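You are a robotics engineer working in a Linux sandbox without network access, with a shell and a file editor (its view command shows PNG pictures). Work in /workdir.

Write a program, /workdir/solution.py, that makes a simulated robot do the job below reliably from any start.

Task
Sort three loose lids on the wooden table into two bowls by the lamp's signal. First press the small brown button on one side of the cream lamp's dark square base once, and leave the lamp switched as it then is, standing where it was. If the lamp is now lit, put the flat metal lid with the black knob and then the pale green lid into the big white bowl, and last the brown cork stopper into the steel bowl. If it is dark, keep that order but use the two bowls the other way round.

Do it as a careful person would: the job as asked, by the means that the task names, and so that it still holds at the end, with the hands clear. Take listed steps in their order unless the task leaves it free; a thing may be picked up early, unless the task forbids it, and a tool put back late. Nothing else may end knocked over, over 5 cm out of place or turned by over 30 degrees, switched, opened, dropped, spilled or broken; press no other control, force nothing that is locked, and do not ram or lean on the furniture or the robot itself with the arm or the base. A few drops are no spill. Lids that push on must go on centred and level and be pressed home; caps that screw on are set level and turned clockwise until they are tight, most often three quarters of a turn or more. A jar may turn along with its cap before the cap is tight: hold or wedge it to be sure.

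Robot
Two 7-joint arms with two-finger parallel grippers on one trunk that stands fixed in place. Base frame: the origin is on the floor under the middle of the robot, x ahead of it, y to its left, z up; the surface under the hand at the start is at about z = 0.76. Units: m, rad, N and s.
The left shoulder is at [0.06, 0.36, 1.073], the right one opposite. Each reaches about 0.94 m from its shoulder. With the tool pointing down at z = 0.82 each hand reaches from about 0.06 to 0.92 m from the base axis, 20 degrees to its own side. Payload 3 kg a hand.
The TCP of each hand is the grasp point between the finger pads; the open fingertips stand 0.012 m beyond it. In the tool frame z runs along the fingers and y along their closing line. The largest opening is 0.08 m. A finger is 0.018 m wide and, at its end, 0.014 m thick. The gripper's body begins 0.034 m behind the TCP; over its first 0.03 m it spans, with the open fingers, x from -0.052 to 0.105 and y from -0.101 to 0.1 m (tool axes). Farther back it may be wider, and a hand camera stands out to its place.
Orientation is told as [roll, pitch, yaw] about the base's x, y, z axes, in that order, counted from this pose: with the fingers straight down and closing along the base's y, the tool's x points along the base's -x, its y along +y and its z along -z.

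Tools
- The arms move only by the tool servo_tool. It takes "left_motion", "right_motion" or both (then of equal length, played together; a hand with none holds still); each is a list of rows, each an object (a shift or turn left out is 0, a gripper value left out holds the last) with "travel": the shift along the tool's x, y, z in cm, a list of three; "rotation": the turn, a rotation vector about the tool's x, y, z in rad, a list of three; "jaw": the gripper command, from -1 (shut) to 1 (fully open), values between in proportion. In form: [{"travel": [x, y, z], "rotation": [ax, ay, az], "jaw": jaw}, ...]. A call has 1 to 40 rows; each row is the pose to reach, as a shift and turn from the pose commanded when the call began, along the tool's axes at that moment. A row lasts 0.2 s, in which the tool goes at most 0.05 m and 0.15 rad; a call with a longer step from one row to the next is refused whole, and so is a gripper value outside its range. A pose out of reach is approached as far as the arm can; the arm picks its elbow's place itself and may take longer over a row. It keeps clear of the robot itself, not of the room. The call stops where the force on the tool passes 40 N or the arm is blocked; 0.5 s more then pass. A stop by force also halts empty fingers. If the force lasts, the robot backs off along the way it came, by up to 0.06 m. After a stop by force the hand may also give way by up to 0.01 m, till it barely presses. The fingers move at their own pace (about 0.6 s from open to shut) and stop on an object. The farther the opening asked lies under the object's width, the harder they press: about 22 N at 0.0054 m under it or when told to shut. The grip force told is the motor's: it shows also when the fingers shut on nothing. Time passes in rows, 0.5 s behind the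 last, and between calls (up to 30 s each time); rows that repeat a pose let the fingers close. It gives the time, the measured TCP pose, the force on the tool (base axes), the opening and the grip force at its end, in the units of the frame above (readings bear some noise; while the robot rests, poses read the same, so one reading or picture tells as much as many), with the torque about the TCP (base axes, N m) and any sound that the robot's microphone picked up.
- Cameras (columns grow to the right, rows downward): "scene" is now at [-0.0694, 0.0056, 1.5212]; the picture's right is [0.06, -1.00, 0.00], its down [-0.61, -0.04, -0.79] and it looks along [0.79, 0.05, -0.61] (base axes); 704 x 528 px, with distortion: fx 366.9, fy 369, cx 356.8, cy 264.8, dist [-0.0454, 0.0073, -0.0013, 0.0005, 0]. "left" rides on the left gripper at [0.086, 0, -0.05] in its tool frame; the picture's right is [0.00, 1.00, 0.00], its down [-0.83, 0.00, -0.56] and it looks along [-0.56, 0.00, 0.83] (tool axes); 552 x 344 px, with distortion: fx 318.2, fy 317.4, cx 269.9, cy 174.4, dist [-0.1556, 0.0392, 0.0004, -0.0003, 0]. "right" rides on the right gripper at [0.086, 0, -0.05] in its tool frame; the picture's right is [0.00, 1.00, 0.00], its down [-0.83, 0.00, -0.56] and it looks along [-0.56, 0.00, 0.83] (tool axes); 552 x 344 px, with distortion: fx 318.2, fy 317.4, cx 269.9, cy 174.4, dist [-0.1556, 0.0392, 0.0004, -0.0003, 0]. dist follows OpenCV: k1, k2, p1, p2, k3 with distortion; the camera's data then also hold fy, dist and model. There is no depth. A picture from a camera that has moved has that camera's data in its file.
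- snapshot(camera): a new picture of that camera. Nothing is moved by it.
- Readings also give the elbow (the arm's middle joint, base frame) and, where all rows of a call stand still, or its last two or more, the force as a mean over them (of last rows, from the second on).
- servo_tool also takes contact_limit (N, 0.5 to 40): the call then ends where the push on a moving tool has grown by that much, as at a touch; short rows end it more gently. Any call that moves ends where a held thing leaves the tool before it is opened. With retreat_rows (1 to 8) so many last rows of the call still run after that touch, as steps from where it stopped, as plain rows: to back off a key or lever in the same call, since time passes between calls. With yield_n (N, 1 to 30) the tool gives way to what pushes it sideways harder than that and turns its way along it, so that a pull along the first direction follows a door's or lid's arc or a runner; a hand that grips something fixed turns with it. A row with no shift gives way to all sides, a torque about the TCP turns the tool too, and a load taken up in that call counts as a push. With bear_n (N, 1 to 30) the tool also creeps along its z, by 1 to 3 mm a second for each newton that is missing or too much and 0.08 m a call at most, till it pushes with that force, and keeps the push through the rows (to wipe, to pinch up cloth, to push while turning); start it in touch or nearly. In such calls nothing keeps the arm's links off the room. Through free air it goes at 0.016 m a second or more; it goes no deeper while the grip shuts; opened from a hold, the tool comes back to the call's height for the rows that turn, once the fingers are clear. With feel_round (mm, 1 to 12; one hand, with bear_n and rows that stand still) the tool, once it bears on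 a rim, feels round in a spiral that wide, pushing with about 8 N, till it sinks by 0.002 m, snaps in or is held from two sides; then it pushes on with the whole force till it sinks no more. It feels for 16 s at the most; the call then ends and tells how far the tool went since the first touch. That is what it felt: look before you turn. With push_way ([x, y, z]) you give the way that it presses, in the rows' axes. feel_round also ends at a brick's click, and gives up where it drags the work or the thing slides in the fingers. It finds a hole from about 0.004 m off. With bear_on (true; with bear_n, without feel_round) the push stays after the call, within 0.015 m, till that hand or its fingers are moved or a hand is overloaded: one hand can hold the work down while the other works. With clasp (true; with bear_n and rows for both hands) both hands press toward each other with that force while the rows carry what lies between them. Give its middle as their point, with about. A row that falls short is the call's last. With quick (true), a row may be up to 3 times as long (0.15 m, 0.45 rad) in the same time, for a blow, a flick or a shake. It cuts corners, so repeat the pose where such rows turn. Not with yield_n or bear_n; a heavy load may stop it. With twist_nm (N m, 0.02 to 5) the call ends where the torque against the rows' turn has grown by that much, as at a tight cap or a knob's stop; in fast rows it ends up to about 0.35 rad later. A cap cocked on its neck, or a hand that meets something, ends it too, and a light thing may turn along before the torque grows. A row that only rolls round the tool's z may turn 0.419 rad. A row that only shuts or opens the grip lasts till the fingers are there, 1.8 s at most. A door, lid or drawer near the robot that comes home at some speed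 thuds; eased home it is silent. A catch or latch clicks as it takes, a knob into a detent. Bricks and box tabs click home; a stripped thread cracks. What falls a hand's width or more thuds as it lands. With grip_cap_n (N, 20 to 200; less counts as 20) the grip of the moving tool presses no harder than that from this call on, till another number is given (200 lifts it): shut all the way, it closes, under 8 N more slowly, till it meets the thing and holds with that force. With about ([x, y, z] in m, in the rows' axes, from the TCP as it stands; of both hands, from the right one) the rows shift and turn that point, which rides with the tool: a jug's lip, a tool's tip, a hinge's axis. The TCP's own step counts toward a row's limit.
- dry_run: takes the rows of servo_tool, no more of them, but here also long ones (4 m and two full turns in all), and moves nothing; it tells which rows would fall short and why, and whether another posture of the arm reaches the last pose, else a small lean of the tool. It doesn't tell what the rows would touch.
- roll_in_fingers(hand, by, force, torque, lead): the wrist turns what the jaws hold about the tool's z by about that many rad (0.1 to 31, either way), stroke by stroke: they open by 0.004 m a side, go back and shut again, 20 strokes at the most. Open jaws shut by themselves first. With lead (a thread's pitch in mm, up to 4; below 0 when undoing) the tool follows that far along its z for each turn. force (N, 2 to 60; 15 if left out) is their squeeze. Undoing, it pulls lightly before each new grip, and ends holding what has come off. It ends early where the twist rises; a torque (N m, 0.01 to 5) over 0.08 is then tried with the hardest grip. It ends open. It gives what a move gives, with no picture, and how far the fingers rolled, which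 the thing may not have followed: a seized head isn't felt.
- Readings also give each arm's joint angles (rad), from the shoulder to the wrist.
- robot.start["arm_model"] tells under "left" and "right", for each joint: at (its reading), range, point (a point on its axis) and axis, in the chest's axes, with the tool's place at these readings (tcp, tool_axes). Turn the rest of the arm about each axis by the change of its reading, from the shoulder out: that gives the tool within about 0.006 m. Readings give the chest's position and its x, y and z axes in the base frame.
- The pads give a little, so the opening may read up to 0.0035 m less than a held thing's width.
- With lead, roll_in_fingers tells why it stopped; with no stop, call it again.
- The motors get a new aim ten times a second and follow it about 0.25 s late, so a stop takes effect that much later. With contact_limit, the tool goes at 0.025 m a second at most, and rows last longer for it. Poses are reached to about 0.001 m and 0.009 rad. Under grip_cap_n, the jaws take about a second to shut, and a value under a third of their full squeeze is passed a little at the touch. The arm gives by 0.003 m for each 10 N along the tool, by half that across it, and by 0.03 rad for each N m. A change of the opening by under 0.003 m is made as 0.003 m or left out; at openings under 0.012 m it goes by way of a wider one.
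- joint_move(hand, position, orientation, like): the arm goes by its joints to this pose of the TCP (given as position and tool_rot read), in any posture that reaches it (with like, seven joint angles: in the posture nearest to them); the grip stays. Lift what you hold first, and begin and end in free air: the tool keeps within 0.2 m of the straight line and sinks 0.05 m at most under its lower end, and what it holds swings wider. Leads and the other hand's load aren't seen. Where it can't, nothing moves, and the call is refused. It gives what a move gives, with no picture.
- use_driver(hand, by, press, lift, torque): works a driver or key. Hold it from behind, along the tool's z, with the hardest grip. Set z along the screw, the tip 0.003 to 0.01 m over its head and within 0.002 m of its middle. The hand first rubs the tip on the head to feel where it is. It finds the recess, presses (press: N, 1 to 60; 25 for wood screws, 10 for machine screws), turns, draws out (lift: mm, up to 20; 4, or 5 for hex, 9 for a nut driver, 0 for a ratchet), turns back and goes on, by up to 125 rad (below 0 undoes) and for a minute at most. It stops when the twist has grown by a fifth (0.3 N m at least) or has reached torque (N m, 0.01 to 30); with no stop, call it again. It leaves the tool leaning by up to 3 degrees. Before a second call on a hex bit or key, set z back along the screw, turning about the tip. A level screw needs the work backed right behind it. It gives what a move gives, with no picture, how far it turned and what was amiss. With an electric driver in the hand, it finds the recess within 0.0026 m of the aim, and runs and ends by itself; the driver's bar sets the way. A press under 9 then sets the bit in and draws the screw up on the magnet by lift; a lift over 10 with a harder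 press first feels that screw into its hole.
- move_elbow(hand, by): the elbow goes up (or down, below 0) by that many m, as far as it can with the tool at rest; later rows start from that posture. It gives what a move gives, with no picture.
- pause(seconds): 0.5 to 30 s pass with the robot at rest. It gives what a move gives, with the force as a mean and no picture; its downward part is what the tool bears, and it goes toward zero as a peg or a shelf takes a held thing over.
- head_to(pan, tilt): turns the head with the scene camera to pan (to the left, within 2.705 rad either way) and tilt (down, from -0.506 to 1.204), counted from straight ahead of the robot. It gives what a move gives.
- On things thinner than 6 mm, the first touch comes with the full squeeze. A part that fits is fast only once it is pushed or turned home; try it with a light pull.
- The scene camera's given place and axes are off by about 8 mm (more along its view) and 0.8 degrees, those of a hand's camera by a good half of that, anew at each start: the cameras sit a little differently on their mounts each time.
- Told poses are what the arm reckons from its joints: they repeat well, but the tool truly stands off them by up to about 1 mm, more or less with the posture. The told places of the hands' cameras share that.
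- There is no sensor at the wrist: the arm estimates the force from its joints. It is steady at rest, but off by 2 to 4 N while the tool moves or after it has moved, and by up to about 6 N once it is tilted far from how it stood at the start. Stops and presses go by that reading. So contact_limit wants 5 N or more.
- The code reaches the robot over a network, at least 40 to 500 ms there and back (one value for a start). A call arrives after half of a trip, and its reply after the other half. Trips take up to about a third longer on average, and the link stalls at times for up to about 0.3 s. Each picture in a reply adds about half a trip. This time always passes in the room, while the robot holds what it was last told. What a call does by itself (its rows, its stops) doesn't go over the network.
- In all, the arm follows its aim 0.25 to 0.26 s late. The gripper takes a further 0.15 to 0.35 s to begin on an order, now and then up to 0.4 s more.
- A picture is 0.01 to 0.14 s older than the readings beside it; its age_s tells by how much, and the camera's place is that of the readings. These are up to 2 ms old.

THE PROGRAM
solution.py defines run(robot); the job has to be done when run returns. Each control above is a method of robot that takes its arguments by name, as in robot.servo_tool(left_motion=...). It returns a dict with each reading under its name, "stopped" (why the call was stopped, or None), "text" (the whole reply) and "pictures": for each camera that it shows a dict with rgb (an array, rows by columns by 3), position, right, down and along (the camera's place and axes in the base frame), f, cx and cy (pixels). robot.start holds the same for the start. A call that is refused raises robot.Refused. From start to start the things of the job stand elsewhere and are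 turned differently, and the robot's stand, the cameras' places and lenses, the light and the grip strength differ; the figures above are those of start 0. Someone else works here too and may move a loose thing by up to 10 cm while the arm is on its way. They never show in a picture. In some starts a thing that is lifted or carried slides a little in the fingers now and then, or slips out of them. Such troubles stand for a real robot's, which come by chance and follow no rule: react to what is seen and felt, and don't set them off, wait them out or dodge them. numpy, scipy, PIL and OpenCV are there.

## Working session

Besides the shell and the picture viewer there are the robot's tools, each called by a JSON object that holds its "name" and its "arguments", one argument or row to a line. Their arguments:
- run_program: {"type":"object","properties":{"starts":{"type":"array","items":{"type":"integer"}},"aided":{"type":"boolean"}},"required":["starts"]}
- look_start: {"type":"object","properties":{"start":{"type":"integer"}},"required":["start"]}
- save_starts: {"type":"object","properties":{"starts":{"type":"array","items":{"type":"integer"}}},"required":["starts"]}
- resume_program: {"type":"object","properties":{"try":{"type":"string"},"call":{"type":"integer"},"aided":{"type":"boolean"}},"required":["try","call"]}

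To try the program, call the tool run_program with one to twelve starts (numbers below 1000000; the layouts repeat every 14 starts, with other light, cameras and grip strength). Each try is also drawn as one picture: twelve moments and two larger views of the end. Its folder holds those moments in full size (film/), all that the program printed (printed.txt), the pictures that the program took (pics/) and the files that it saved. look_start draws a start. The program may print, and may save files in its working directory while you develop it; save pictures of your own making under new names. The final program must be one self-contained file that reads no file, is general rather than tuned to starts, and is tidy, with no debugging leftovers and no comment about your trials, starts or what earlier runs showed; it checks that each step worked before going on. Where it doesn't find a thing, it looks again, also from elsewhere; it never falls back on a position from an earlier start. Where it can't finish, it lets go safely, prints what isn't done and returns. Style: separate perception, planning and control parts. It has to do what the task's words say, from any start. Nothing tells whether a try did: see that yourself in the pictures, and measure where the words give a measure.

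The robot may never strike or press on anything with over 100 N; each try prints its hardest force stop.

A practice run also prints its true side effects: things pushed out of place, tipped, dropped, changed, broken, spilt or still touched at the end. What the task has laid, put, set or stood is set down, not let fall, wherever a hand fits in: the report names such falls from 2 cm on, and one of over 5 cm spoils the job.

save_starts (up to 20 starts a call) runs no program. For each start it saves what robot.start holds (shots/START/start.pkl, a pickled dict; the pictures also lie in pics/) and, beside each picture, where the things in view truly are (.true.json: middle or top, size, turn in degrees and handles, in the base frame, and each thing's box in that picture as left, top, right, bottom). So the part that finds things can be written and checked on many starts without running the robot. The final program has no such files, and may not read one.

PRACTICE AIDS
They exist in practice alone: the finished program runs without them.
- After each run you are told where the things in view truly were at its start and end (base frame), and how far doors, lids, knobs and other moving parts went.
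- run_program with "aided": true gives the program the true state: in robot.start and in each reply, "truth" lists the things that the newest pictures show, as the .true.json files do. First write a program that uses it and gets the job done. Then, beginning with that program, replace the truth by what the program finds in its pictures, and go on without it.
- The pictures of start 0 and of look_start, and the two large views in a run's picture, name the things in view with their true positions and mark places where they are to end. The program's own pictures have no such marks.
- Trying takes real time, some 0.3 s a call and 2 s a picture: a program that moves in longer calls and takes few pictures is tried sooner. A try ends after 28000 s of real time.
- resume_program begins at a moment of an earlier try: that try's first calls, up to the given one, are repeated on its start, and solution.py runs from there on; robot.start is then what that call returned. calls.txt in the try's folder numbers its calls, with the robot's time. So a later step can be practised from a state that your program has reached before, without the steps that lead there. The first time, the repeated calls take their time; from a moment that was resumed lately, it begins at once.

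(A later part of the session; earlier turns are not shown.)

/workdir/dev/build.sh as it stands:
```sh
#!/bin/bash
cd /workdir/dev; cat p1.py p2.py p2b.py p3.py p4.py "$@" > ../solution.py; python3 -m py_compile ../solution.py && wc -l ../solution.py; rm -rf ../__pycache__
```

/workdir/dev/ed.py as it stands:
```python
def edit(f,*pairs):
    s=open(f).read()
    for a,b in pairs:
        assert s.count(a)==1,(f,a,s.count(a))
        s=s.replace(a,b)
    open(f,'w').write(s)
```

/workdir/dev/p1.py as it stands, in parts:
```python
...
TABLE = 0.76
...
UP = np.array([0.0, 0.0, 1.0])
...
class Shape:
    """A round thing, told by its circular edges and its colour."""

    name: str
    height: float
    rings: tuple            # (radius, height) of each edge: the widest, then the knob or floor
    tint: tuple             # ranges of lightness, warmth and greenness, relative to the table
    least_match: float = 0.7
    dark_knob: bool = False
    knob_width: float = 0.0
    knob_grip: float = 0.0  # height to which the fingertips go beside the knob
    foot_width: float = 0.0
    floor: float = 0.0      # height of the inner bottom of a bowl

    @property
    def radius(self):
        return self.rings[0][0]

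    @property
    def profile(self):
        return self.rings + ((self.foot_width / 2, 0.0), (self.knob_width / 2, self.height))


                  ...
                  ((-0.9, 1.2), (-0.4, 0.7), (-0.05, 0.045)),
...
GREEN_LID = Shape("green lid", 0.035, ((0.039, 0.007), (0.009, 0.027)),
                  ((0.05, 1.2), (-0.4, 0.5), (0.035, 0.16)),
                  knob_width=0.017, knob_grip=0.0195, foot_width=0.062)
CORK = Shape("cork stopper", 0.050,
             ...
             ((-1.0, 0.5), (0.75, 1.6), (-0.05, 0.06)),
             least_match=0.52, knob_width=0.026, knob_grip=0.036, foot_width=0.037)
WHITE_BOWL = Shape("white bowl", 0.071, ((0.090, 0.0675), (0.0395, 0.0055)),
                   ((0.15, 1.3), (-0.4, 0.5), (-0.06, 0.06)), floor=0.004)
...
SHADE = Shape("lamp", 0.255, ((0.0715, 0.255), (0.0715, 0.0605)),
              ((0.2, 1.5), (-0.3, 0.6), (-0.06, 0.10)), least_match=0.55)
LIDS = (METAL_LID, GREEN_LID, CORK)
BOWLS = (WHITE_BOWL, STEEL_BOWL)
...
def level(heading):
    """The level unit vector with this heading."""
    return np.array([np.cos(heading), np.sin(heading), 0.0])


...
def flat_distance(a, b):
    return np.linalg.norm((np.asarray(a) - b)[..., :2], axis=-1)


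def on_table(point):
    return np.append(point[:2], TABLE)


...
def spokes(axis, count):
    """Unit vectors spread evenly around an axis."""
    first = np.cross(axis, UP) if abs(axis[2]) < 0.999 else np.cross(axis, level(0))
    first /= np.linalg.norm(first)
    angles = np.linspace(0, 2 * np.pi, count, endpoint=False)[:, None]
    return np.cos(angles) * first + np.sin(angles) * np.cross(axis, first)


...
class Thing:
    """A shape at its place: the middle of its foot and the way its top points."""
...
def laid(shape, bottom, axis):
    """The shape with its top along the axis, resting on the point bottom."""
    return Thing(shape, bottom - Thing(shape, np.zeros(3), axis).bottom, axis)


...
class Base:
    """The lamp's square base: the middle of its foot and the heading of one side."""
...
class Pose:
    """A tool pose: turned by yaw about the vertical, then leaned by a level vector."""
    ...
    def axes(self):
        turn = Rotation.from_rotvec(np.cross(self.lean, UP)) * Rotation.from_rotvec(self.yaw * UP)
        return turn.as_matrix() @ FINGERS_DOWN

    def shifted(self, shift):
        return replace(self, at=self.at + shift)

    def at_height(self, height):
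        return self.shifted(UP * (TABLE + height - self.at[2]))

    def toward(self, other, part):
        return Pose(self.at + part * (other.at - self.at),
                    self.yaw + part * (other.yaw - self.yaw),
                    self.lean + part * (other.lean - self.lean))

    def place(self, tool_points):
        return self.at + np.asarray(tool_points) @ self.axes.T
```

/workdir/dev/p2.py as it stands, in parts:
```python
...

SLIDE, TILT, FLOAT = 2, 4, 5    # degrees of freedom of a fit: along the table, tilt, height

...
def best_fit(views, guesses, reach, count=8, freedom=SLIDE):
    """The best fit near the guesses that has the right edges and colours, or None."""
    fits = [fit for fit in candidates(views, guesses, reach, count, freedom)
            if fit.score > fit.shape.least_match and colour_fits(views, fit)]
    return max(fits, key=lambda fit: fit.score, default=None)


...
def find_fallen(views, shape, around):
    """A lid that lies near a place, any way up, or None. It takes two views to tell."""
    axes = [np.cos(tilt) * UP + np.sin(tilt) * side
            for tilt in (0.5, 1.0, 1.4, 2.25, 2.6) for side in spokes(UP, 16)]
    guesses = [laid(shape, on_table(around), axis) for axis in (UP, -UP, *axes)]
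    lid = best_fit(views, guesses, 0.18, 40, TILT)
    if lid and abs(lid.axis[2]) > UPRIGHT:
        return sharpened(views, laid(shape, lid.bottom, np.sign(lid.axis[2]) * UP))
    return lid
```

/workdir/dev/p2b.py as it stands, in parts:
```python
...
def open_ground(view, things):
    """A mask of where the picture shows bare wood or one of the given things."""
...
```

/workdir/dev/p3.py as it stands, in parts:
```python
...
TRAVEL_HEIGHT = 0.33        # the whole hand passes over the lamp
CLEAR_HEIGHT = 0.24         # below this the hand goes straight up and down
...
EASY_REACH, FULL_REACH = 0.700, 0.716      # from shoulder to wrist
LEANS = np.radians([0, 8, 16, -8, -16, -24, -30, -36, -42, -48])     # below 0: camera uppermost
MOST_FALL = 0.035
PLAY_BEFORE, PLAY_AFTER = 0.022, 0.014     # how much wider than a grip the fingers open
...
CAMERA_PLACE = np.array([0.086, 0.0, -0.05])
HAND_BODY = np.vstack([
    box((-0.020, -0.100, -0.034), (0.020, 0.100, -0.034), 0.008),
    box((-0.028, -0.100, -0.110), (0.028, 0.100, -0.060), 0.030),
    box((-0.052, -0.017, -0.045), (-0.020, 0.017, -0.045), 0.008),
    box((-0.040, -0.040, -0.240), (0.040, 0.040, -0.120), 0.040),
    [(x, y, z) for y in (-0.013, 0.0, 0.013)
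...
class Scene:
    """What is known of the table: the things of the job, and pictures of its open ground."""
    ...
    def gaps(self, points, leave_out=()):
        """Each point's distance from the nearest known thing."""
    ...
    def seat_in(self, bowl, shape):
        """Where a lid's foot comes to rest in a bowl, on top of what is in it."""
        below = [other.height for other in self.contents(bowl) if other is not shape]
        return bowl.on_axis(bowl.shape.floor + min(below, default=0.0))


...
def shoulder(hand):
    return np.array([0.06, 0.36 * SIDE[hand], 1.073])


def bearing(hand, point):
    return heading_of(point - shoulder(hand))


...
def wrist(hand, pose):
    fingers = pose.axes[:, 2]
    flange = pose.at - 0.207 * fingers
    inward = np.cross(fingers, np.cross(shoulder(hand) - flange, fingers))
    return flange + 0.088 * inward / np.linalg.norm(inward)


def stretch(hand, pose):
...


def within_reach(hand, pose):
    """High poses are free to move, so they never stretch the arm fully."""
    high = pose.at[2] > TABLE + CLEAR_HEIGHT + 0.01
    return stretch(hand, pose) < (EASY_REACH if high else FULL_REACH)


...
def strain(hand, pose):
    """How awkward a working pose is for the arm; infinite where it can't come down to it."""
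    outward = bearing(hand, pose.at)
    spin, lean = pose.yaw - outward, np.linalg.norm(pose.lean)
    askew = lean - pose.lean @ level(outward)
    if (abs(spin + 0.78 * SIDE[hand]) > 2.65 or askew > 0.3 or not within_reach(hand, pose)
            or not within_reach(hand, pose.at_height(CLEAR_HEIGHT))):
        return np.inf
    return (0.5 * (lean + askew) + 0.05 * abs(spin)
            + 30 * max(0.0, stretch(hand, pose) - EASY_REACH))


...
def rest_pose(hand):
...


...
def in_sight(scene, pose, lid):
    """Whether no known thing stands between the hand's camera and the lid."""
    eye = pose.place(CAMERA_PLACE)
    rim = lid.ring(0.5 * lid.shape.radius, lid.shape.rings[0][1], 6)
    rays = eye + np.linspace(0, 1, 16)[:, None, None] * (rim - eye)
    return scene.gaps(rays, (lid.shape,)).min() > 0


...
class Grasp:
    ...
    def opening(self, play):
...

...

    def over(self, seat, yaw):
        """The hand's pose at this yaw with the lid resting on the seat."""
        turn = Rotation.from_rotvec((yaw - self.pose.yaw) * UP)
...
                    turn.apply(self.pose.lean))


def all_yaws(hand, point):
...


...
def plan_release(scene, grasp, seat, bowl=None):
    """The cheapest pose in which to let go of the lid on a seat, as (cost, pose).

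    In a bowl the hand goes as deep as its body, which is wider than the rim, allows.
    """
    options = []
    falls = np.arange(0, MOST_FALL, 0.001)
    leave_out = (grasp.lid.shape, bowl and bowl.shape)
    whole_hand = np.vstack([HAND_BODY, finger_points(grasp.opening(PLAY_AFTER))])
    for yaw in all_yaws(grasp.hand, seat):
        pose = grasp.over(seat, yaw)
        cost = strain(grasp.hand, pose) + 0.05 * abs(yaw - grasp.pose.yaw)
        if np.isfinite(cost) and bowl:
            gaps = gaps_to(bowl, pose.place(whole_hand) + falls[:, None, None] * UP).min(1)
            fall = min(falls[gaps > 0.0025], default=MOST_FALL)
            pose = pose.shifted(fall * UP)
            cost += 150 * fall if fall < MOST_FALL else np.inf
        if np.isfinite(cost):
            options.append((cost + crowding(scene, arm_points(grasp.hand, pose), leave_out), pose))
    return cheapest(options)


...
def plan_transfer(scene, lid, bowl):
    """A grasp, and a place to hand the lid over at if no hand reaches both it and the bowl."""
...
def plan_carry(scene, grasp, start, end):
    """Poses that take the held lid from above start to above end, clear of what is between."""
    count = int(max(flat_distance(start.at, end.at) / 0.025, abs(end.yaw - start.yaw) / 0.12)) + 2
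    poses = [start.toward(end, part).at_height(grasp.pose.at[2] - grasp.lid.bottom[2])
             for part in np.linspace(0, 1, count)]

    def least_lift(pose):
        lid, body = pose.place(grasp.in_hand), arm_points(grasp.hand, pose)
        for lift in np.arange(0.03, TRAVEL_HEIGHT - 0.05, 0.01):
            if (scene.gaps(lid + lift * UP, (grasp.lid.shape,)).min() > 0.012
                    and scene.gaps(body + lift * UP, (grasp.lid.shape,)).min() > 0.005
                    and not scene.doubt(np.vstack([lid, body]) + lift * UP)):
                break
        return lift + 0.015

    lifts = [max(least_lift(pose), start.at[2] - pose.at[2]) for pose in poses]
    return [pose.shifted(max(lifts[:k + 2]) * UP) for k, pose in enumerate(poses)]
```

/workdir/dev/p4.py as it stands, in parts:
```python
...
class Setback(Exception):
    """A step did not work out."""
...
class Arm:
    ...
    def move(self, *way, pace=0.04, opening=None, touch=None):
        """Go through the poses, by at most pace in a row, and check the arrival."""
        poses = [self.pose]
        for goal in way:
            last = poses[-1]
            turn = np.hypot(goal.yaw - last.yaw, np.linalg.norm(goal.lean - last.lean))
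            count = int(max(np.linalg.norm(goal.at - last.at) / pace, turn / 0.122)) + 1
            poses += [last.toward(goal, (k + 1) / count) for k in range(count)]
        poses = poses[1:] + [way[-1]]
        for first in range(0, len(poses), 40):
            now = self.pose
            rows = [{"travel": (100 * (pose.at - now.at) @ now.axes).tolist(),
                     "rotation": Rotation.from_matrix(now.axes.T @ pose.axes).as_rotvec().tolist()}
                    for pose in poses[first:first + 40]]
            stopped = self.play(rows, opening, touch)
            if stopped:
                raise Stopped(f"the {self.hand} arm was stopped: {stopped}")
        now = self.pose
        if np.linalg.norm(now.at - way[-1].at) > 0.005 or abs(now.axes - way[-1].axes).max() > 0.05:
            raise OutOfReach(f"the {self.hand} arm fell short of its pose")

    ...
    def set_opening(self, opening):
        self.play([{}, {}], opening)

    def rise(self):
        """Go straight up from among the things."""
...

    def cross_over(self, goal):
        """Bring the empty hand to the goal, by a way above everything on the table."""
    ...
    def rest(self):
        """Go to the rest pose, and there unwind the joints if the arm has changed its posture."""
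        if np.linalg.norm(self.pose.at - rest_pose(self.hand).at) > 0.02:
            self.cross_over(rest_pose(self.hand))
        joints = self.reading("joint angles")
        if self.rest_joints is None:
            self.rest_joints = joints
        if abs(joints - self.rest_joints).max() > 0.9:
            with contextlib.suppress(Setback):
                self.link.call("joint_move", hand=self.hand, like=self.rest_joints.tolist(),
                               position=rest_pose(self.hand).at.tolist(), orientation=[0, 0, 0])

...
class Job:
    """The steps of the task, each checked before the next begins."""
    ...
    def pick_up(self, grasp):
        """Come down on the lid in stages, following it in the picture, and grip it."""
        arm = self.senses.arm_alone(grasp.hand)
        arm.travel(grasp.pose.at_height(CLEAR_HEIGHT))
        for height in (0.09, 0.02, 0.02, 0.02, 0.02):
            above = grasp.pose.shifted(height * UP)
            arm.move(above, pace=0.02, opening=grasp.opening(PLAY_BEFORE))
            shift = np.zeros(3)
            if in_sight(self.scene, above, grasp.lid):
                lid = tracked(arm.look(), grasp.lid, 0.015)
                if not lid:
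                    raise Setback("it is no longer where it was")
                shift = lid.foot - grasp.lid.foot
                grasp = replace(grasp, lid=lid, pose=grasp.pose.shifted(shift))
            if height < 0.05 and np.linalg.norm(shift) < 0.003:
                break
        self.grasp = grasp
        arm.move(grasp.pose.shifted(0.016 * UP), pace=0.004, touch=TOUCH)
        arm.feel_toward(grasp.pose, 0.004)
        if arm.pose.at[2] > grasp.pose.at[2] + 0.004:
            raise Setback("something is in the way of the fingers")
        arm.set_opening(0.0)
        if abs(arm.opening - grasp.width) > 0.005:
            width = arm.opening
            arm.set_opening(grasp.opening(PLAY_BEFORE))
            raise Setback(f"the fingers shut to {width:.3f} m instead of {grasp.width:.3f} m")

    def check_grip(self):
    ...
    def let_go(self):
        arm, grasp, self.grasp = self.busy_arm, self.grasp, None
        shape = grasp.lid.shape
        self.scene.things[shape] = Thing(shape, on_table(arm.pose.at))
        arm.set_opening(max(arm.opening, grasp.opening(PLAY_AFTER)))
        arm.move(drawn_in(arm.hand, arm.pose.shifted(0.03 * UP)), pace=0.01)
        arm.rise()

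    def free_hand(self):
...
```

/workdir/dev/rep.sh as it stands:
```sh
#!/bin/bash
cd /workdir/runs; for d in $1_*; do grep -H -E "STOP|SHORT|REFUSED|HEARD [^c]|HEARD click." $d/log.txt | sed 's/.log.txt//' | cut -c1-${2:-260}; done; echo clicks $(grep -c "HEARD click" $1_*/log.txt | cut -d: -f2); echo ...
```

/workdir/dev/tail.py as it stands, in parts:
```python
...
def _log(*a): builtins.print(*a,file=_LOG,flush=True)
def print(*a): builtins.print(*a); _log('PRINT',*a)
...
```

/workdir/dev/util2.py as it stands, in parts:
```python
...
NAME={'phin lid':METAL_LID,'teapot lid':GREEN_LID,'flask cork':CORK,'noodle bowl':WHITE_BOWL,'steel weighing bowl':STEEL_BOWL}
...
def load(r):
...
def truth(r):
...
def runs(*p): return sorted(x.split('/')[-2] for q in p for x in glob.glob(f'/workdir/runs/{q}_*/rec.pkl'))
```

View /workdir/pics/z.png

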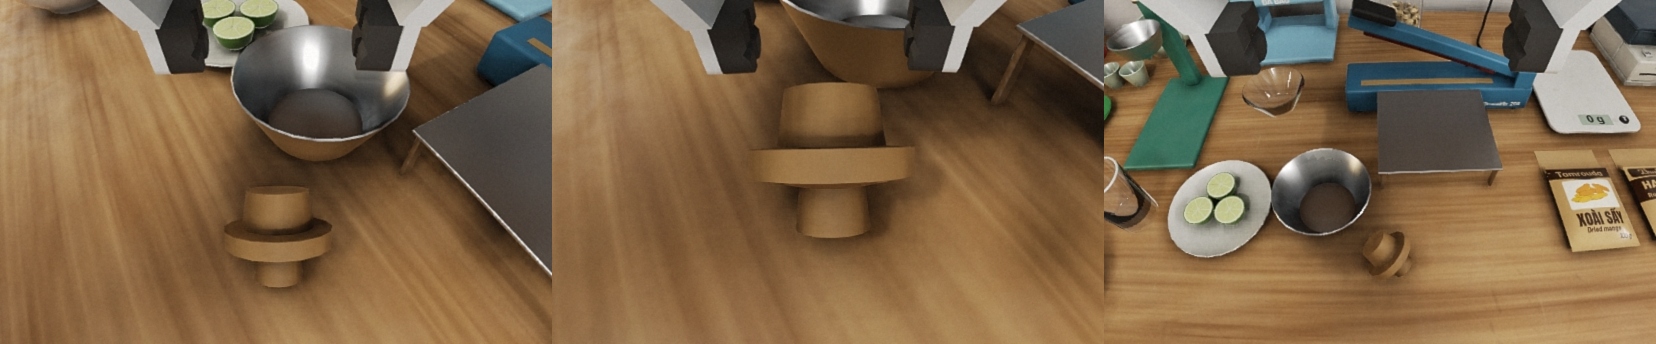

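```bash
cd /workdir/dev; python3 - <<'E'
from ed import edit
edit('p1.py',
("""    foot_width: float = 0.0
""","""    foot_width: float = 0.0
    rests: tuple = ()       # tilts at which a toppled lid lies or leans
"""),
("""                  dark_knob=True, knob_width=0.013, knob_grip=0.0095, foot_width=0.0696)""",
 """                  dark_knob=True, knob_width=0.013, knob_grip=0.0095, foot_width=0.0696,
                  rests=(1.12, 2.60))"""),
("foot_width=0.062)","foot_width=0.062, rests=(1.27, 2.44))"),
("foot_width=0.037)","foot_width=0.037,\n             rests=(1.01, 2.25))"))
s=open('p2.py').read()
a=s.index("    axes = [np.cos(tilt) * UP")
s=s[:a]+'''    axes = [np.cos(tilt) * UP + np.sin(tilt) * side
            for tilt in shape.rests for side in spokes(UP, 24)]
    guesses = [laid(shape, on_table(around), axis) for axis in (UP, -UP, *axes)]
    fits = [best_fit(views, guesses[:2], 0.2), best_fit(views, guesses[2:], 0.2, 24, TURN)]
    return max(filter(None, fits), key=lambda fit: fit.score, default=None)

'''
open('p2.py','w').write(s)
edit('p2.py',("SLIDE, TILT, FLOAT = 2, 4, 5    # degrees of freedom of a fit: along the table, tilt, height",
"SLIDE, TURN, FLOAT = 2, 3, 5    # freedom of a fit: along the table; also in heading; every way"))
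edit('p3.py',
("LEANS = np.radians([0, 8, 16, -8, -16, -24, -30, -36, -42, -48])     # below 0: camera uppermost\n",
 "UPPER_ARM, LOWER_ARM = 0.327, 0.393\nLEANS = np.radians([0, 8, 16, -8, -16, -24, -30, -36, -42, -48])     # below 0: camera uppermost\nTIPS = (0.0, 0.1, 0.2, 0.3)     # how far a lid may be tipped as it is set down, for more reach\n"),
('''def within_reach(hand, pose):''','''def wrist_bend(hand, pose):
    """How far the hand is bent down from the forearm; a straight wrist tends to flip over."""
    length = stretch(hand, pose)
    at_wrist = (length ** 2 + LOWER_ARM ** 2 - UPPER_ARM ** 2) / (2 * length * LOWER_ARM)
    droop = np.arcsin((shoulder(hand) - wrist(hand, pose))[2] / length)
    droop += np.arccos(min(at_wrist, 1.0)) + 0.21
    return np.pi / 2 - droop - pose.lean @ level(bearing(hand, pose.at))


def within_reach(hand, pose):'''),
("""            or not within_reach(hand, pose.at_height(CLEAR_HEIGHT))):
        return np.inf
    return (0.5 * (lean + askew) + 0.05 * abs(spin)
""","""            or not within_reach(hand, pose.at_height(CLEAR_HEIGHT))
            or pose.place(HAND_BODY)[:, 2].min() < TABLE + 0.015):
        return np.inf
    return (0.5 * (lean + askew) + 0.05 * abs(spin) + 6 * max(0.0, 0.3 - wrist_bend(hand, pose))
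"""),
('''    def over(self, seat, yaw):
        """The hand's pose at this yaw with the lid resting on the seat."""
        turn = Rotation.from_rotvec((yaw - self.pose.yaw) * UP)
        return Pose(seat + turn.apply(self.pose.at - self.lid.bottom), yaw,
                    turn.apply(self.pose.lean))
''','''    def over(self, seat, yaw, tip):
        """The hand's pose at this yaw, tipped outward, with the lid resting on the seat."""
        lean = Rotation.from_rotvec((yaw - self.pose.yaw) * UP).apply(self.pose.lean)
        pose = Pose(seat, yaw, lean + tip * level(bearing(self.hand, seat)))
        turn = pose.axes @ self.pose.axes.T
        lid = Thing(self.lid.shape, turn @ (self.lid.foot - self.pose.at), turn @ self.lid.axis)
        return pose.shifted(-lid.bottom)
'''),
("""    for yaw in all_yaws(grasp.hand, seat):
        pose = grasp.over(seat, yaw)
        cost = strain(grasp.hand, pose) + 0.05 * abs(yaw - grasp.pose.yaw)
""","""    for yaw, tip in itertools.product(all_yaws(grasp.hand, seat), TIPS):
        pose = grasp.over(seat, yaw, tip)
        cost = strain(grasp.hand, pose) + 0.05 * abs(yaw - grasp.pose.yaw) + 3 * tip
"""),
('''    """Whether no known thing stands between the hand's camera and the lid."""
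    eye = pose.place(CAMERA_PLACE)
''','''    """Whether the hand's camera sees the lid's face, with no known thing in between."""
    eye = pose.place(CAMERA_PLACE)
    if abs((eye - lid.middle) @ lid.axis) < 0.25 * np.linalg.norm(eye - lid.middle):
        return False
'''),
("""    count = int(max(flat_distance(start.at, end.at) / 0.025, abs(end.yaw - start.yaw) / 0.12)) + 2
""","""    count = int(max(flat_distance(start.at, end.at) / 0.025, start.turn_to(end) / 0.12)) + 2
"""))
edit('p1.py',("""    def toward(self, other, part):""","""    def turn_to(self, other):
        return np.hypot(other.yaw - self.yaw, np.linalg.norm(other.lean - self.lean))

    def toward(self, other, part):"""))
edit('p4.py',
("""            turn = np.hypot(goal.yaw - last.yaw, np.linalg.norm(goal.lean - last.lean))
            count = int(max(np.linalg.norm(goal.at - last.at) / pace, turn / 0.122)) + 1
""","""            length = np.linalg.norm(goal.at - last.at)
            count = int(max(length / pace, last.turn_to(goal) / 0.122)) + 1
"""),
("""        if np.linalg.norm(self.pose.at - rest_pose(self.hand).at) > 0.02:
            self.cross_over(rest_pose(self.hand))
""","""        home = rest_pose(self.hand)
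        try:
            if np.linalg.norm(self.pose.at - home.at) > 0.02:
                self.cross_over(home)
        except OutOfReach:
            # A flipped wrist bends only a little, so the hand goes home with its fingers ahead.
            for at in (self.pose.at_height(TRAVEL_HEIGHT).at, home.at):
                with contextlib.suppress(OutOfReach):
                    self.move(Pose(at, self.pose.yaw, 0.9 * level(bearing(self.hand, at))))
"""),
("position=rest_pose(self.hand).at.tolist(), orientation","position=home.at.tolist(), orientation"),
("""        if abs(arm.opening - grasp.width) > 0.005:
            width = arm.opening
            arm.set_opening(grasp.opening(PLAY_BEFORE))
            raise Setback(f"the fingers shut to {width:.3f} m instead of {grasp.width:.3f} m")
""","""        width, shape = arm.opening, grasp.lid.shape
        if min(abs(width - shape.knob_width), abs(width - shape.foot_width)) > 0.005:
            arm.set_opening(grasp.opening(PLAY_BEFORE))
            raise Setback(f"the fingers shut to {width:.3f} m instead of {grasp.width:.3f} m")
        self.grasp = replace(grasp, width=width)
"""),
("""pace=0.01)
        arm.rise()
""","""pace=0.01)
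"""))
E
cat > t8.py <<'E'
from util2 import *
import multiprocessing as mp
cv2.setNumThreads(1)
def ps(h,p): return f'y{np.degrees(p.yaw):.0f} l{np.degrees(np.linalg.norm(p.lean))*np.sign(p.lean@level(p.yaw)):.0f} b{wrist_bend(h,p):.1f}'
def one(r):
    S=load(r); ss=[s for s in S if s['tag'].startswith('survey')][:4]; T=truth(r); line=''
    for bowls in (BOWLS,BOWLS[::-1]):
        sc=Scene({sh:Thing(sh,on_table(T[n])) for n,sh in NAME.items()})
        sc.ground=[(v,open_ground(v,list(sc.things.values()))) for v in (x['view']() for x in ss)]
        f=on_table(T['rechargeable night lamp']); sc.things[SHADE]=Thing(SHADE,f); sc.base=Base(f,0)
        line+='%2d lit '%(int(r.split('start')[1])%14) if bowls==BOWLS else '\n   dark'
        for sh,b in zip(LIDS,(bowls[0],bowls[0],bowls[1])):
            t=time.time(); bowl=sc.things[b]; g,spot=plan_transfer(sc,sc.things[sh],bowl); t=time.time()-t
            seat=sc.seat_in(bowl,sh)
            if not g: line+=' NONE |'
            elif spot is not None: line+=f' RELAY {spot.round(2)} t{t:.0f}|'
            else:
                c,p=plan_release(sc,g,seat,bowl)
                line+=f' {g.hand[0]} {ps(g.hand,g.pose)}>{ps(g.hand,p)} f{(p.place(g.in_hand)[:,2].min()-seat[2])*1e3:.0f} g{1e3*sc.gaps(p.place(HAND_BODY),(sh,b)).min():.0f}|'
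            sc.things[sh]=Thing(sh,seat)
    return line
R={int(r.split('start')[1])%14:r for r in runs(*sys.argv[1:])}
print('\n'.join(mp.Pool(2).map(one,[R[k] for k in sorted(R)])))
E
time python3 t8.py 014 016 018
```

```text
multiprocessing.pool.RemoteTraceback: 
"""
Traceback (most recent call last):
  File "/workdir/dev/t8.py", line 10, in one
    f=on_table(T['rechargeable night lamp']); sc.things[SHADE]=Thing(SHADE,f); sc.base=Base(f,0)
               ~^^^^^^^^^^^^^^^^^^^^^^^^^^^
KeyError: 'rechargeable night lamp'
"""

The above exception was the direct cause of the following exception:

Traceback (most recent call last):
  File "/workdir/dev/t8.py", line 23, in <module>
    print('\n'.join(mp.Pool(2).map(one,[R[k] for k in sorted(R)])))
                    ~~~~~~~~~~~~~~^^^^^^^^^^^^^^^^^^^^^^^^^^^^^^^
KeyError: 'rechargeable night lamp'

real	1m39.949s
user	3m11.629s
sys	0m0.423s
```

```bash
cd /workdir/dev; sed -i "s/on_table(T\['rechargeable night lamp'\])/on_table(T['rechargeable night lamp']) if 'rechargeable night lamp' in T else find_standing([S[2]['view']()],SHADE).foot/" t8.py; time python3 t8.py 014 016 018
```

```text
 0 lit  l y26 l16 b0.7>y-199 l-1 b0.8 f4 g28| r y28 l16 b0.4>y24 l16 b0.8 f0 g50| r y-54 l16 b0.3>y-5 l27 b0.5 f0 g220|
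   dark r y26 l16 b0.3>y7 l27 b0.5 f0 g56| r y28 l16 b0.4>y7 l27 b0.5 f0 g60| r y-54 l16 b0.3>y24 l16 b0.8 f0 g50|
 1 lit  l y-34 l0 b0.7>y49 l0 b0.8 f14 g62| l y-7 l0 b1.1>y49 l0 b0.8 f0 g64| r y58 l16 b0.4>y14 l33 b0.4 f0 g205|
   dark r y-16 l16 b0.3>y14 l33 b0.4 f0 g73| r y25 l16 b0.4>y-10 l32 b0.4 f0 g59| RELAY [ 0.66 -0.04  0.76] t5|
 2 lit  r y145 l-16 b0.3>y36 l1 b1.0 f4 g74| r y-5 l0 b0.7>y24 l0 b1.0 f0 g63| r y100 l-16 b0.3>y140 l-16 b0.8 f0 g233|
   dark r y-35 l16 b0.3>y-40 l16 b0.8 f0 g36| r y19 l16 b0.3>y-40 l16 b0.8 f0 g61| r y-8 l0 b0.4>y24 l0 b1.0 f0 g63|
 3 lit  r y85 l0 b0.5>y58 l0 b1.0 f14 g79| r y15 l0 b0.7>y58 l0 b1.0 f0 g66| r y-13 l8 b0.5>y-8 l8 b0.9 f0 g215|
   dark r y25 l8 b0.3>y-20 l8 b0.9 f0 g56| r y-9 l16 b0.3>y-20 l16 b0.7 f0 g61| r y-37 l0 b0.7>y58 l0 b1.0 f0 g84|
 4 lit  l y-140 l-16 b0.7>y-31 l1 b0.6 f4 g85| r y25 l0 b0.6>y35 l0 b0.7 f0 g66| r y-22 l8 b0.6>y4 l8 b0.9 f0 g224|
   dark r y107 l8 b0.4>y4 l8 b0.9 f0 g80| r y1 l8 b0.4>y4 l8 b0.9 f0 g64| r y-10 l0 b0.8>y35 l0 b0.7 f0 g117|
 5 lit  l y-186 l-16 b0.3>y-27 l1 b0.8 f4 g34| r y23 l0 b0.6>y18 l0 b1.0 f0 g35| r y-20 l8 b0.7>y-11 l8 b0.9 f0 g210|
   dark r y75 l8 b0.3>y13 l8 b0.9 f0 g27| r y23 l8 b0.4>y1 l8 b0.9 f0 g36| r y-20 l0 b1.0>y18 l0 b1.0 f0 g35|
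 6 lit  r y-75 l-16 b0.6>y30 l1 b0.9 f4 g46| r y-82 l0 b0.7>y-66 l0 b1.0 f0 g35| r y137 l-16 b0.3>y137 l-16 b0.6 f0 g300|
   dark r y69 l16 b0.4>y-7 l16 b0.4 f0 g33| r y-82 l0 b0.7>y-43 l0 b0.9 f0 g50| r y137 l-16 b0.3>y186 l-16 b0.5 f0 g38|
 7 lit  r y74 l16 b0.3>y213 l-1 b1.0 f4 g50| r y62 l0 b0.7>y81 l0 b1.1 f0 g66| r y3 l8 b0.5>y4 l8 b0.9 f0 g206|
   dark r y62 l8 b0.5>y-20 l8 b0.9 f0 g29| r y2 l8 b0.5>y4 l8 b0.9 f0 g33| r y-57 l0 b0.7>y81 l0 b1.1 f0 g85|
 8 lit  r y2 l-8 b0.7>y33 l3 b0.9 f8 g50| r y18 l0 b0.7>y45 l0 b1.1 f0 g59| r y-22 l8 b0.5>y-8 l8 b0.9 f0 g209|
   dark r y62 l8 b0.3>y-32 l8 b0.9 f0 g68| r y18 l8 b0.5>y16 l8 b0.9 f0 g64| r y-22 l8 b0.5>y45 l8 b0.8 f0 g67|
 9 lit  l y-187 l-16 b0.3>y-27 l1 b0.8 f4 g39| r y23 l0 b0.6>y30 l0 b1.0 f0 g44| r y-8 l8 b0.3>y1 l8 b0.9 f0 g206|
   dark r y-20 l8 b0.3>y-23 l8 b0.9 f0 g70| r y35 l8 b0.4>y1 l8 b0.9 f0 g64| r y-8 l0 b0.5>y30 l0 b1.0 f0 g44|
10 lit  l y-0 l0 b0.6>y-8 l0 b0.8 f14 g36| l y9 l8 b0.9>y4 l8 b0.6 f0 g38| r y35 l8 b0.3>y8 l8 b0.9 f0 g207|
   dark r y33 l8 b0.3>y20 l8 b0.9 f0 g99| r y19 l8 b0.4>y8 l8 b0.9 f0 g64| l y-47 l16 b0.7>y4 l16 b0.4 f0 g38|
11 lit  l y-152 l-16 b0.7>y-30 l1 b0.6 f4 g78| r y14 l0 b0.7>y35 l0 b0.8 f0 g66| r y144 l-16 b0.4>y148 l-16 b0.7 f0 g253|
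   dark r y34 l8 b0.3>y-32 l8 b0.9 f0 g55| r y14 l8 b0.4>y16 l8 b0.9 f0 g64| r y-36 l0 b0.8>y-25 l0 b0.8 f0 g84|
12 lit  l y-201 l-16 b0.4>y-24 l1 b0.8 f4 g32| r y85 l0 b0.7>y81 l0 b1.1 f0 g66| r y4 l0 b0.6>y-24 l0 b0.9 f0 g249|
   dark r y21 l0 b0.4>y0 l0 b0.8 f0 g28| r y85 l0 b0.7>y-24 l0 b0.9 f0 g49| r y4 l0 b0.6>y81 l0 b1.1 f0 g85|
13 lit  l y-198 l-16 b0.4>y-22 l1 b0.9 f4 g32| r y59 l16 b0.3>y55 l16 b0.8 f0 g61| r y186 l-30 b0.3>y160 l-30 b0.5 f0 g193|
   dark r y-1 l8 b0.3>y-20 l25 b0.5 f0 g25| r y119 l-24 b0.4>y172 l-24 b0.6 f0 g41| r y-6 l16 b0.7>y55 l16 b0.8 f0 g85|
real	1m58.684s
user	3m33.229s
sys	0m0.529s
```

```bash
cd /workdir/dev; sed -i 's/+ 3 \* tip/+ 8 * tip/; s/6 \* max(0.0, 0.3 - wrist_bend/15 * max(0.0, 0.2 - wrist_bend/' p3.py; python3 t8.py 014 016 018; python3 t9.py 015 017 018 | grep -A3 BAD | grep -v "^ok"
```

```text
 0 lit  l y26 l0 b0.9>y65 l0 b0.8 f14 g76| r y28 l16 b0.4>y24 l16 b0.8 f0 g50| r y114 l-24 b0.3>y187 l-24 b0.6 f0 g223|
   dark r y26 l16 b0.3>y7 l27 b0.5 f0 g56| r y148 l-30 b0.3>y175 l-30 b0.5 f0 g54| r y30 l16 b0.2>y24 l16 b0.8 f0 g50|
 1 lit  l y-34 l0 b0.7>y49 l0 b0.8 f14 g62| l y-7 l0 b1.1>y49 l0 b0.8 f0 g64| r y118 l-24 b0.3>y182 l-30 b0.6 f0 g199|
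   dark r y20 l16 b0.2>y14 l33 b0.4 f0 g73| r y157 l-36 b0.2>y182 l-36 b0.4 f0 g50| RELAY [ 0.66 -0.04  0.76] t4|
 2 lit  r y25 l0 b0.5>y24 l0 b1.0 f14 g63| r y-5 l0 b0.7>y24 l0 b1.0 f0 g63| r y112 l-16 b0.2>y140 l-16 b0.8 f0 g233|
   dark r y-23 l16 b0.2>y-40 l16 b0.8 f0 g36| r y19 l16 b0.3>y-40 l16 b0.8 f0 g61| r y-8 l0 b0.4>y24 l0 b1.0 f0 g63|
 3 lit  r y85 l0 b0.5>y58 l0 b1.0 f14 g79| r y15 l0 b0.7>y58 l0 b1.0 f0 g66| r y-13 l8 b0.5>y-8 l8 b0.9 f0 g215|
   dark r y25 l8 b0.3>y-20 l8 b0.9 f0 g56| r y-9 l16 b0.3>y-20 l16 b0.7 f0 g61| r y-37 l0 b0.7>y58 l0 b1.0 f0 g84|
 4 lit  r y95 l0 b0.4>y35 l0 b0.7 f14 g113| r y25 l0 b0.6>y35 l0 b0.7 f0 g66| r y-22 l8 b0.6>y4 l8 b0.9 f0 g224|
   dark r y35 l8 b0.2>y4 l8 b0.9 f0 g80| r y1 l8 b0.4>y4 l8 b0.9 f0 g64| r y-10 l0 b0.8>y35 l0 b0.7 f0 g117|
 5 lit  r y27 l0 b0.5>y90 l0 b0.9 f14 g87| r y23 l0 b0.6>y18 l0 b1.0 f0 g35| r y-20 l8 b0.7>y-11 l8 b0.9 f0 g210|
   dark r y27 l8 b0.2>y13 l8 b0.9 f0 g27| r y23 l8 b0.4>y1 l8 b0.9 f0 g36| r y-20 l0 b1.0>y18 l0 b1.0 f0 g35|
 6 lit  r y45 l8 b0.5>y78 l8 b0.8 f16 g91| r y-82 l0 b0.7>y-66 l0 b1.0 f0 g35| r y137 l-16 b0.3>y137 l-16 b0.6 f0 g300|
   dark r y45 l16 b0.3>y-7 l16 b0.4 f0 g33| r y-82 l0 b0.7>y-43 l0 b0.9 f0 g50| r y137 l-16 b0.3>y186 l-16 b0.5 f0 g38|
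 7 lit  r y38 l0 b0.6>y93 l0 b1.1 f14 g86| r y62 l0 b0.7>y81 l0 b1.1 f0 g66| r y3 l8 b0.5>y4 l8 b0.9 f0 g206|
   dark r y62 l8 b0.5>y-20 l8 b0.9 f0 g29| r y2 l8 b0.5>y4 l8 b0.9 f0 g33| r y-57 l0 b0.7>y81 l0 b1.1 f0 g85|
 8 lit  r y14 l0 b0.5>y57 l0 b1.1 f14 g70| r y18 l0 b0.7>y45 l0 b1.1 f0 g59| r y-22 l8 b0.5>y-8 l8 b0.9 f0 g209|
   dark r y26 l8 b0.3>y-32 l8 b0.9 f0 g68| r y18 l8 b0.5>y16 l8 b0.9 f0 g64| r y-22 l8 b0.5>y45 l8 b0.8 f0 g67|
 9 lit  r y28 l0 b0.4>y78 l0 b0.9 f14 g88| r y23 l0 b0.6>y30 l0 b1.0 f0 g44| r y-8 l8 b0.3>y1 l8 b0.9 f0 g206|
   dark r y28 l8 b0.2>y-11 l8 b0.9 f0 g75| r y35 l8 b0.4>y1 l8 b0.9 f0 g64| r y-8 l0 b0.5>y30 l0 b1.0 f0 g44|
10 lit  l y-0 l0 b0.6>y-8 l0 b0.8 f14 g36| l y9 l8 b0.9>y4 l8 b0.6 f0 g38| r y11 l8 b0.3>y8 l8 b0.9 f0 g207|
   dark r y-3 l16 b0.2>y20 l16 b0.6 f0 g91| r y19 l8 b0.4>y8 l8 b0.9 f0 g64| l y-47 l16 b0.7>y4 l16 b0.4 f0 g38|
11 lit  r y106 l0 b0.5>y95 l0 b0.7 f14 g114| r y14 l0 b0.7>y35 l0 b0.8 f0 g66| r y144 l-16 b0.4>y148 l-16 b0.7 f0 g253|
   dark r y34 l8 b0.3>y-32 l8 b0.9 f0 g55| r y14 l8 b0.4>y16 l8 b0.9 f0 g64| r y-36 l0 b0.8>y-25 l0 b0.8 f0 g84|
12 lit  l y-45 l0 b0.8>y-72 l0 b0.8 f14 g30| r y85 l0 b0.7>y81 l0 b1.1 f0 g66| r y4 l0 b0.6>y-24 l0 b0.9 f0 g249|
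   dark r y21 l0 b0.4>y0 l0 b0.8 f0 g28| r y85 l0 b0.7>y-24 l0 b0.9 f0 g49| r y4 l0 b0.6>y81 l0 b1.1 f0 g85|
13 lit  l y-42 l0 b0.8>y62 l0 b1.0 f14 g76| r y-13 l16 b0.2>y55 l16 b0.8 f0 g61| r y186 l-30 b0.3>y160 l-30 b0.5 f0 g193|
   dark r y131 l-24 b0.3>y172 l-24 b0.6 f3 g28| r y131 l-30 b0.2>y160 l-30 b0.5 f0 g51| r y-6 l16 b0.7>y55 l16 b0.8 f0 g85|
BAD 017_start0 [15, 16] [0.711, 0.027, 0.795] 64 => None 4s
        metal lid c [ 0.7631 -0.1464  0.769 ] bot 0.760 tilt 180 head 0 score 0.66 False
        metal lid c [0.7303 0.1334 0.769 ] bot 0.760 tilt 180 head 0 score 0.59 True
        metal lid c [ 0.7703 -0.1533  0.769 ] bot 0.760 tilt 0 head 0 score 0.53 False
--
BAD 017_start1 [28, 29] [0.77, 0.194, 0.789] 19 => None 3s
        green lid c [0.7778 0.232  0.7775] bot 0.760 tilt 0 head 0 score 0.61 False
        green lid c [0.776  0.2321 0.7775] bot 0.760 tilt 180 head 0 score 0.58 False
        green lid c [0.7686 0.186  0.7775] bot 0.760 tilt 180 head 0 score 0.55 True
BAD 017_start11 [15, 16] [0.548, -0.218, 0.769] 0 => None 4s
        metal lid c [0.6225 0.0225 0.769 ] bot 0.760 tilt 180 head 0 score 0.51 True
        metal lid c [0.6239 0.0362 0.769 ] bot 0.760 tilt 0 head 0 score 0.48 False
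        metal lid c [ 0.7093 -0.1941  0.769 ] bot 0.760 tilt 0 head 0 score 0.44 False
--
BAD 018_start13 [20, 21] [0.757, 0.076, 0.785] 140 => green lid c [0.7611 0.0763 0.7788] bot 0.760 tilt 140 head 69 score 1.03 3s
        green lid c [0.7589 0.0686 0.7775] bot 0.760 tilt 180 head 0 score 0.77 True
        green lid c [0.7479 0.0758 0.7775] bot 0.760 tilt 180 head 0 score 0.64 True
        green lid c [0.7714 0.0812 0.7775] bot 0.760 tilt 0 head 0 score 0.57 True
BAD 018_start13 [26, 27] [0.842, -0.379, 0.787] 129 => cork stopper c [ 0.8416 -0.383   0.789 ] bot 0.760 tilt 58 head 63 score 0.55 10s
        cork stopper c [ 0.9062 -0.3121  0.785 ] bot 0.760 tilt 0 head 0 score 0.48 False
        cork stopper c [ 0.8423 -0.3825  0.785 ] bot 0.760 tilt 0 head 0 score 0.44 True
        cork stopper c [ 0.9035 -0.3152  0.785 ] bot 0.760 tilt 180 head 0 score 0.43 False
```

```bash
cd /workdir/dev; cat > exp_dark.py <<'E'

# ---- experiment: read the lamp the other way round; misplace the believed white bowl once
_lit=is_lit
def is_lit(v,s): return not _lit(v,s)
_set_in=Job.set_in; _once=[]
def _xset(self,bowl):
    if bowl is WHITE_BOWL and not _once:
        _once.append(1); b=self.scene.things[bowl]
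        if b.foot[0]<0.73: self.scene.things[bowl]=replace(b,foot=b.foot+[-0.03,-0.07,0]); _log('MISPLACED')
    return _set_in(self,bowl)
Job.set_in=_xset
E
./build.sh tail.py exp_dark.py
```

```text
1569 ../solution.py
```

{"name": "run_program", "arguments": {
  "starts": [0,1,6,10,13],
  "aided": true
}}

```text
start 0: the program ran to its end; ended at 316 s after 115 calls; force stops 0; side effects: none; picture: runs/019_start0/film.png
truly, at the start (base frame, m): night lamp button middle [0.692, 0.29, 0.782], slid to -0.0 (shut 0.0, open 0.002); phin lid middle [0.688, -0.057, 0.769], turned 82.0 degrees; noodle bowl middle [0.738, 0.13, 0.796], turned -95.0 degrees; teapot lid middle [0.772, -0.156, 0.777], turned -96.0 degrees; flask cork middle [0.67, -0.419, 0.785], turned -96.0 degrees; steel weighing bowl middle [0.92, -0.25, 0.786], turned 3.0 degrees; rechargeable night lamp middle [0.77, 0.33, 0.887], turned -90.0 degrees
truly, at the end (base frame, m): night lamp button middle [0.692, 0.29, 0.782], slid to -0.0 (shut 0.0, open 0.002); noodle bowl middle [0.738, 0.13, 0.796], turned -95.0 degrees; teapot lid middle [0.92, -0.249, 0.799], turned -93.0 degrees; flask cork middle [0.739, 0.13, 0.789], turned 14.0 degrees; steel weighing bowl middle [0.92, -0.25, 0.786], turned 3.0 degrees
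truly, parts that move: night lamp button slides from 0 (shut) to 2 (open) mm: -0 at the start, -0 to -0 on the way, -0 at the end; sealer arm turns from 0 (shut) to 20 (open) degrees: -0 at the start, -0 to -0 on the way, -0 at the end; sealer time dial turns from 0 (shut) to 180 (open) degrees: 0 at the start, 0 to 0 on the way, 0 at the end; citrus press lever turns from 0 (shut) to 80 (open) degrees: 0 at the start, 0 to 0 on the way, 0 at the end
The lamp is now dark.
The metal lid is in the steel bowl.
The green lid is in the steel bowl.
Moving the cork stopper: the right arm was stopped: stopped in row 17 (right hand): the held thing left the tool; the commanded pose is now the measured one.
The cork stopper is in the white bowl.
The job is done.

start 1: the program ran to its end; ended at 315 s after 120 calls; force stops 0; side effects: none; picture: runs/019_start1/film.png
truly, at the start (base frame, m): night lamp button middle [0.692, 0.39, 0.782], slid to -0.0 (shut 0.0, open 0.002); phin lid middle [0.617, -0.014, 0.769], turned 64.0 degrees; noodle bowl middle [0.77, 0.22, 0.796], turned 0.0 degrees; teapot lid middle [0.735, -0.051, 0.777], turned 62.0 degrees; flask cork middle [0.667, -0.382, 0.785], turned 111.0 degrees; steel weighing bowl middle [0.92, -0.15, 0.786], turned 3.0 degrees; rechargeable night lamp middle [0.77, 0.43, 0.887], turned -90.0 degrees
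truly, at the end (base frame, m): night lamp button middle [0.695, 0.39, 0.782], slid to -0.0 (shut 0.0, open 0.002); noodle bowl middle [0.77, 0.22, 0.796], turned 0.0 degrees; teapot lid middle [0.919, -0.149, 0.799], turned 99.0 degrees; flask cork middle [0.77, 0.22, 0.789], turned -137.0 degrees; steel weighing bowl middle [0.92, -0.15, 0.786], turned 3.0 degrees
truly, parts that move: night lamp button slides from 0 (shut) to 2 (open) mm: -0 at the start, -0 to -0 on the way, -0 at the end; sealer arm turns from 0 (shut) to 20 (open) degrees: -0 at the start, -0 to -0 on the way, -0 at the end; sealer time dial turns from 0 (shut) to 180 (open) degrees: 0 at the start, 0 to 0 on the way, 0 at the end; citrus press lever turns from 0 (shut) to 80 (open) degrees: 0 at the start, 0 to 0 on the way, 0 at the end; calculator clear key slides from 0 (shut) to 2 (open) mm: -0 at the start, -0 to -0 on the way, -0 at the end; calculator one key slides from 0 (shut) to 2 (open) mm: -0 at the start, -0 to -0 on the way, -0 at the end; calculator zero key slides from 0 (shut) to 2 (open) mm: -0 at the start, -0 to -0 on the way, -0 at the end; calculator four key slides from 0 (shut) to 2 (open) mm: -0 at the start, -0 to -0 on the way, -0 at the end
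The lamp is now dark.
The metal lid is in the steel bowl.
The green lid is in the steel bowl.
Moving the cork stopper: it is no longer where it was.
The cork stopper is in the white bowl.
The job is done.

start 6: the program ran to its end; ended at 214 s after 95 calls; force stops 0; side effects: none; picture: runs/019_start6/film.png
truly, at the start (base frame, m): night lamp button middle [0.642, 0.19, 0.782], slid to -0.0 (shut 0.0, open 0.002); phin lid middle [0.687, -0.122, 0.769], turned 85.0 degrees; noodle bowl middle [0.72, 0.02, 0.796], turned 0.0 degrees; teapot lid middle [0.73, -0.338, 0.777], turned 88.0 degrees; flask cork middle [0.711, -0.584, 0.785], turned -70.0 degrees; steel weighing bowl middle [0.81, -0.453, 0.786], turned 179.0 degrees; rechargeable night lamp middle [0.72, 0.23, 0.887], turned -90.0 degrees
truly, at the end (base frame, m): noodle bowl middle [0.72, 0.02, 0.796], turned 0.0 degrees; teapot lid middle [0.811, -0.453, 0.799], turned 91.0 degrees; flask cork middle [0.722, 0.02, 0.789], turned -9.0 degrees; steel weighing bowl middle [0.81, -0.453, 0.786], turned 179.0 degrees
truly, parts that move: night lamp button slides from 0 (shut) to 2 (open) mm: -0 at the start, -0 to -0 on the way, -0 at the end; sealer arm turns from 0 (shut) to 20 (open) degrees: -0 at the start, -0 to -0 on the way, -0 at the end; citrus press lever turns from 0 (shut) to 80 (open) degrees: 0 at the start, 0 to 0 on the way, 0 at the end; sealer time dial turns from 0 (shut) to 180 (open) degrees: 0 at the start, 0 to 0 on the way, 0 at the end; calculator clear key slides from 0 (shut) to 2 (open) mm: -0 at the start, -0 to -0 on the way, -0 at the end; packing scale tare button slides from 0 (shut) to 2 (open) mm: -0 at the start, -0 to -0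 on the way, -0 at the end; calculator one key slides from 0 (shut) to 2 (open) mm: -0 at the start, -0 to -0 on the way, -0 at the end; calculator four key slides from 0 (shut) to 2 (open) mm: -0 at the start, -0 to -0 on the way, -0 at the end
The lamp is now dark.
The metal lid is in the steel bowl.
The green lid is in the steel bowl.
The cork stopper is in the white bowl.
The job is done.

start 10: the program ran to its end; ended at 213 s after 96 calls; force stops 0; side effects: none; picture: runs/019_start10/film.png
truly, at the start (base frame, m): night lamp button middle [0.642, 0.29, 0.782], slid to -0.0 (shut 0.0, open 0.002); phin lid middle [0.581, -0.022, 0.769], turned -4.0 degrees; noodle bowl middle [0.72, 0.12, 0.796], turned 0.0 degrees; teapot lid middle [0.679, -0.143, 0.777], turned -154.0 degrees; flask cork middle [0.618, -0.248, 0.785], turned 96.0 degrees; steel weighing bowl middle [0.87, -0.25, 0.786], turned 3.0 degrees; rechargeable night lamp middle [0.72, 0.33, 0.887], turned -90.0 degrees
truly, at the end (base frame, m): night lamp button middle [0.646, 0.29, 0.782], slid to -0.0 (shut 0.0, open 0.002); noodle bowl middle [0.72, 0.12, 0.796], turned 0.0 degrees; teapot lid middle [0.872, -0.251, 0.799], turned -165.0 degrees; flask cork middle [0.72, 0.118, 0.789], turned 121.0 degrees; steel weighing bowl middle [0.87, -0.25, 0.786], turned 3.0 degrees
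truly, parts that move: night lamp button slides from 0 (shut) to 2 (open) mm: -0 at the start, -0 to -0 on the way, -0 at the end; sealer arm turns from 0 (shut) to 20 (open) degrees: -0 at the start, -0 to -0 on the way, -0 at the end; citrus press lever turns from 0 (shut) to 80 (open) degrees: 0 at the start, 0 to 0 on the way, 0 at the end; sealer time dial turns from 0 (shut) to 180 (open) degrees: 0 at the start, 0 to 0 on the way, 0 at the end
The lamp is now dark.
The metal lid is in the steel bowl.
The green lid is in the steel bowl.
The cork stopper is in the white bowl.
The job is done.

start 13: the program ran to its end; ended at 237 s after 95 calls; force stops 0; side effects: none; picture: runs/019_start13/film.png
truly, at the start (base frame, m): night lamp button middle [0.692, 0.24, 0.782], slid to -0.0 (shut 0.0, open 0.002); phin lid middle [0.611, -0.13, 0.769], turned -13.0 degrees; noodle bowl middle [0.77, 0.07, 0.796], turned 0.0 degrees; teapot lid middle [0.688, -0.234, 0.777], turned -84.0 degrees; flask cork middle [0.886, -0.452, 0.785], turned -106.0 degrees; steel weighing bowl middle [0.92, -0.3, 0.786], turned 3.0 degrees; rechargeable night lamp middle [0.77, 0.28, 0.887], turned -90.0 degrees
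truly, at the end (base frame, m): noodle bowl middle [0.77, 0.07, 0.796], turned 0.0 degrees; teapot lid middle [0.92, -0.301, 0.799], turned -55.0 degrees; flask cork middle [0.77, 0.072, 0.789], turned -44.0 degrees; steel weighing bowl middle [0.92, -0.3, 0.786], turned 3.0 degrees
truly, parts that move: night lamp button slides from 0 (shut) to 2 (open) mm: -0 at the start, -0 to -0 on the way, -0 at the end; sealer arm turns from 0 (shut) to 20 (open) degrees: -0 at the start, -0 to -0 on the way, -0 at the end; sealer time dial turns from 0 (shut) to 180 (open) degrees: 0 at the start, 0 to 0 on the way, 0 at the end; citrus press lever turns from 0 (shut) to 80 (open) degrees: 0 at the start, 0 to 0 on the way, 0 at the end; packing scale tare button slides from 0 (shut) to 2 (open) mm: -0 at the start, -0 to -0 on the way, -0 at the end
The lamp is now dark.
The metal lid is in the steel bowl.
The green lid is in the steel bowl.
The cork stopper is in the white bowl.
The job is done.
```

```bash
cd /workdir; dev/rep.sh 019
```

```text
019_start0:r t 227.7 _xset/set_in/carry [0.7102, -0.0703, 0.8563] [0.4, 0.1, -0.3] 0.0045 0.1 q [0.4, 0.7, 0.1, 1.7, -0.2, 0.5, 0.4] STOP stopped in row 17 (right hand): the held thing left the tool; the commanded pose is now the measured one
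clicks 1 1 1 1 1
jointmoves 1 0 1 0 0
surveys 4 4 4 4 4
```

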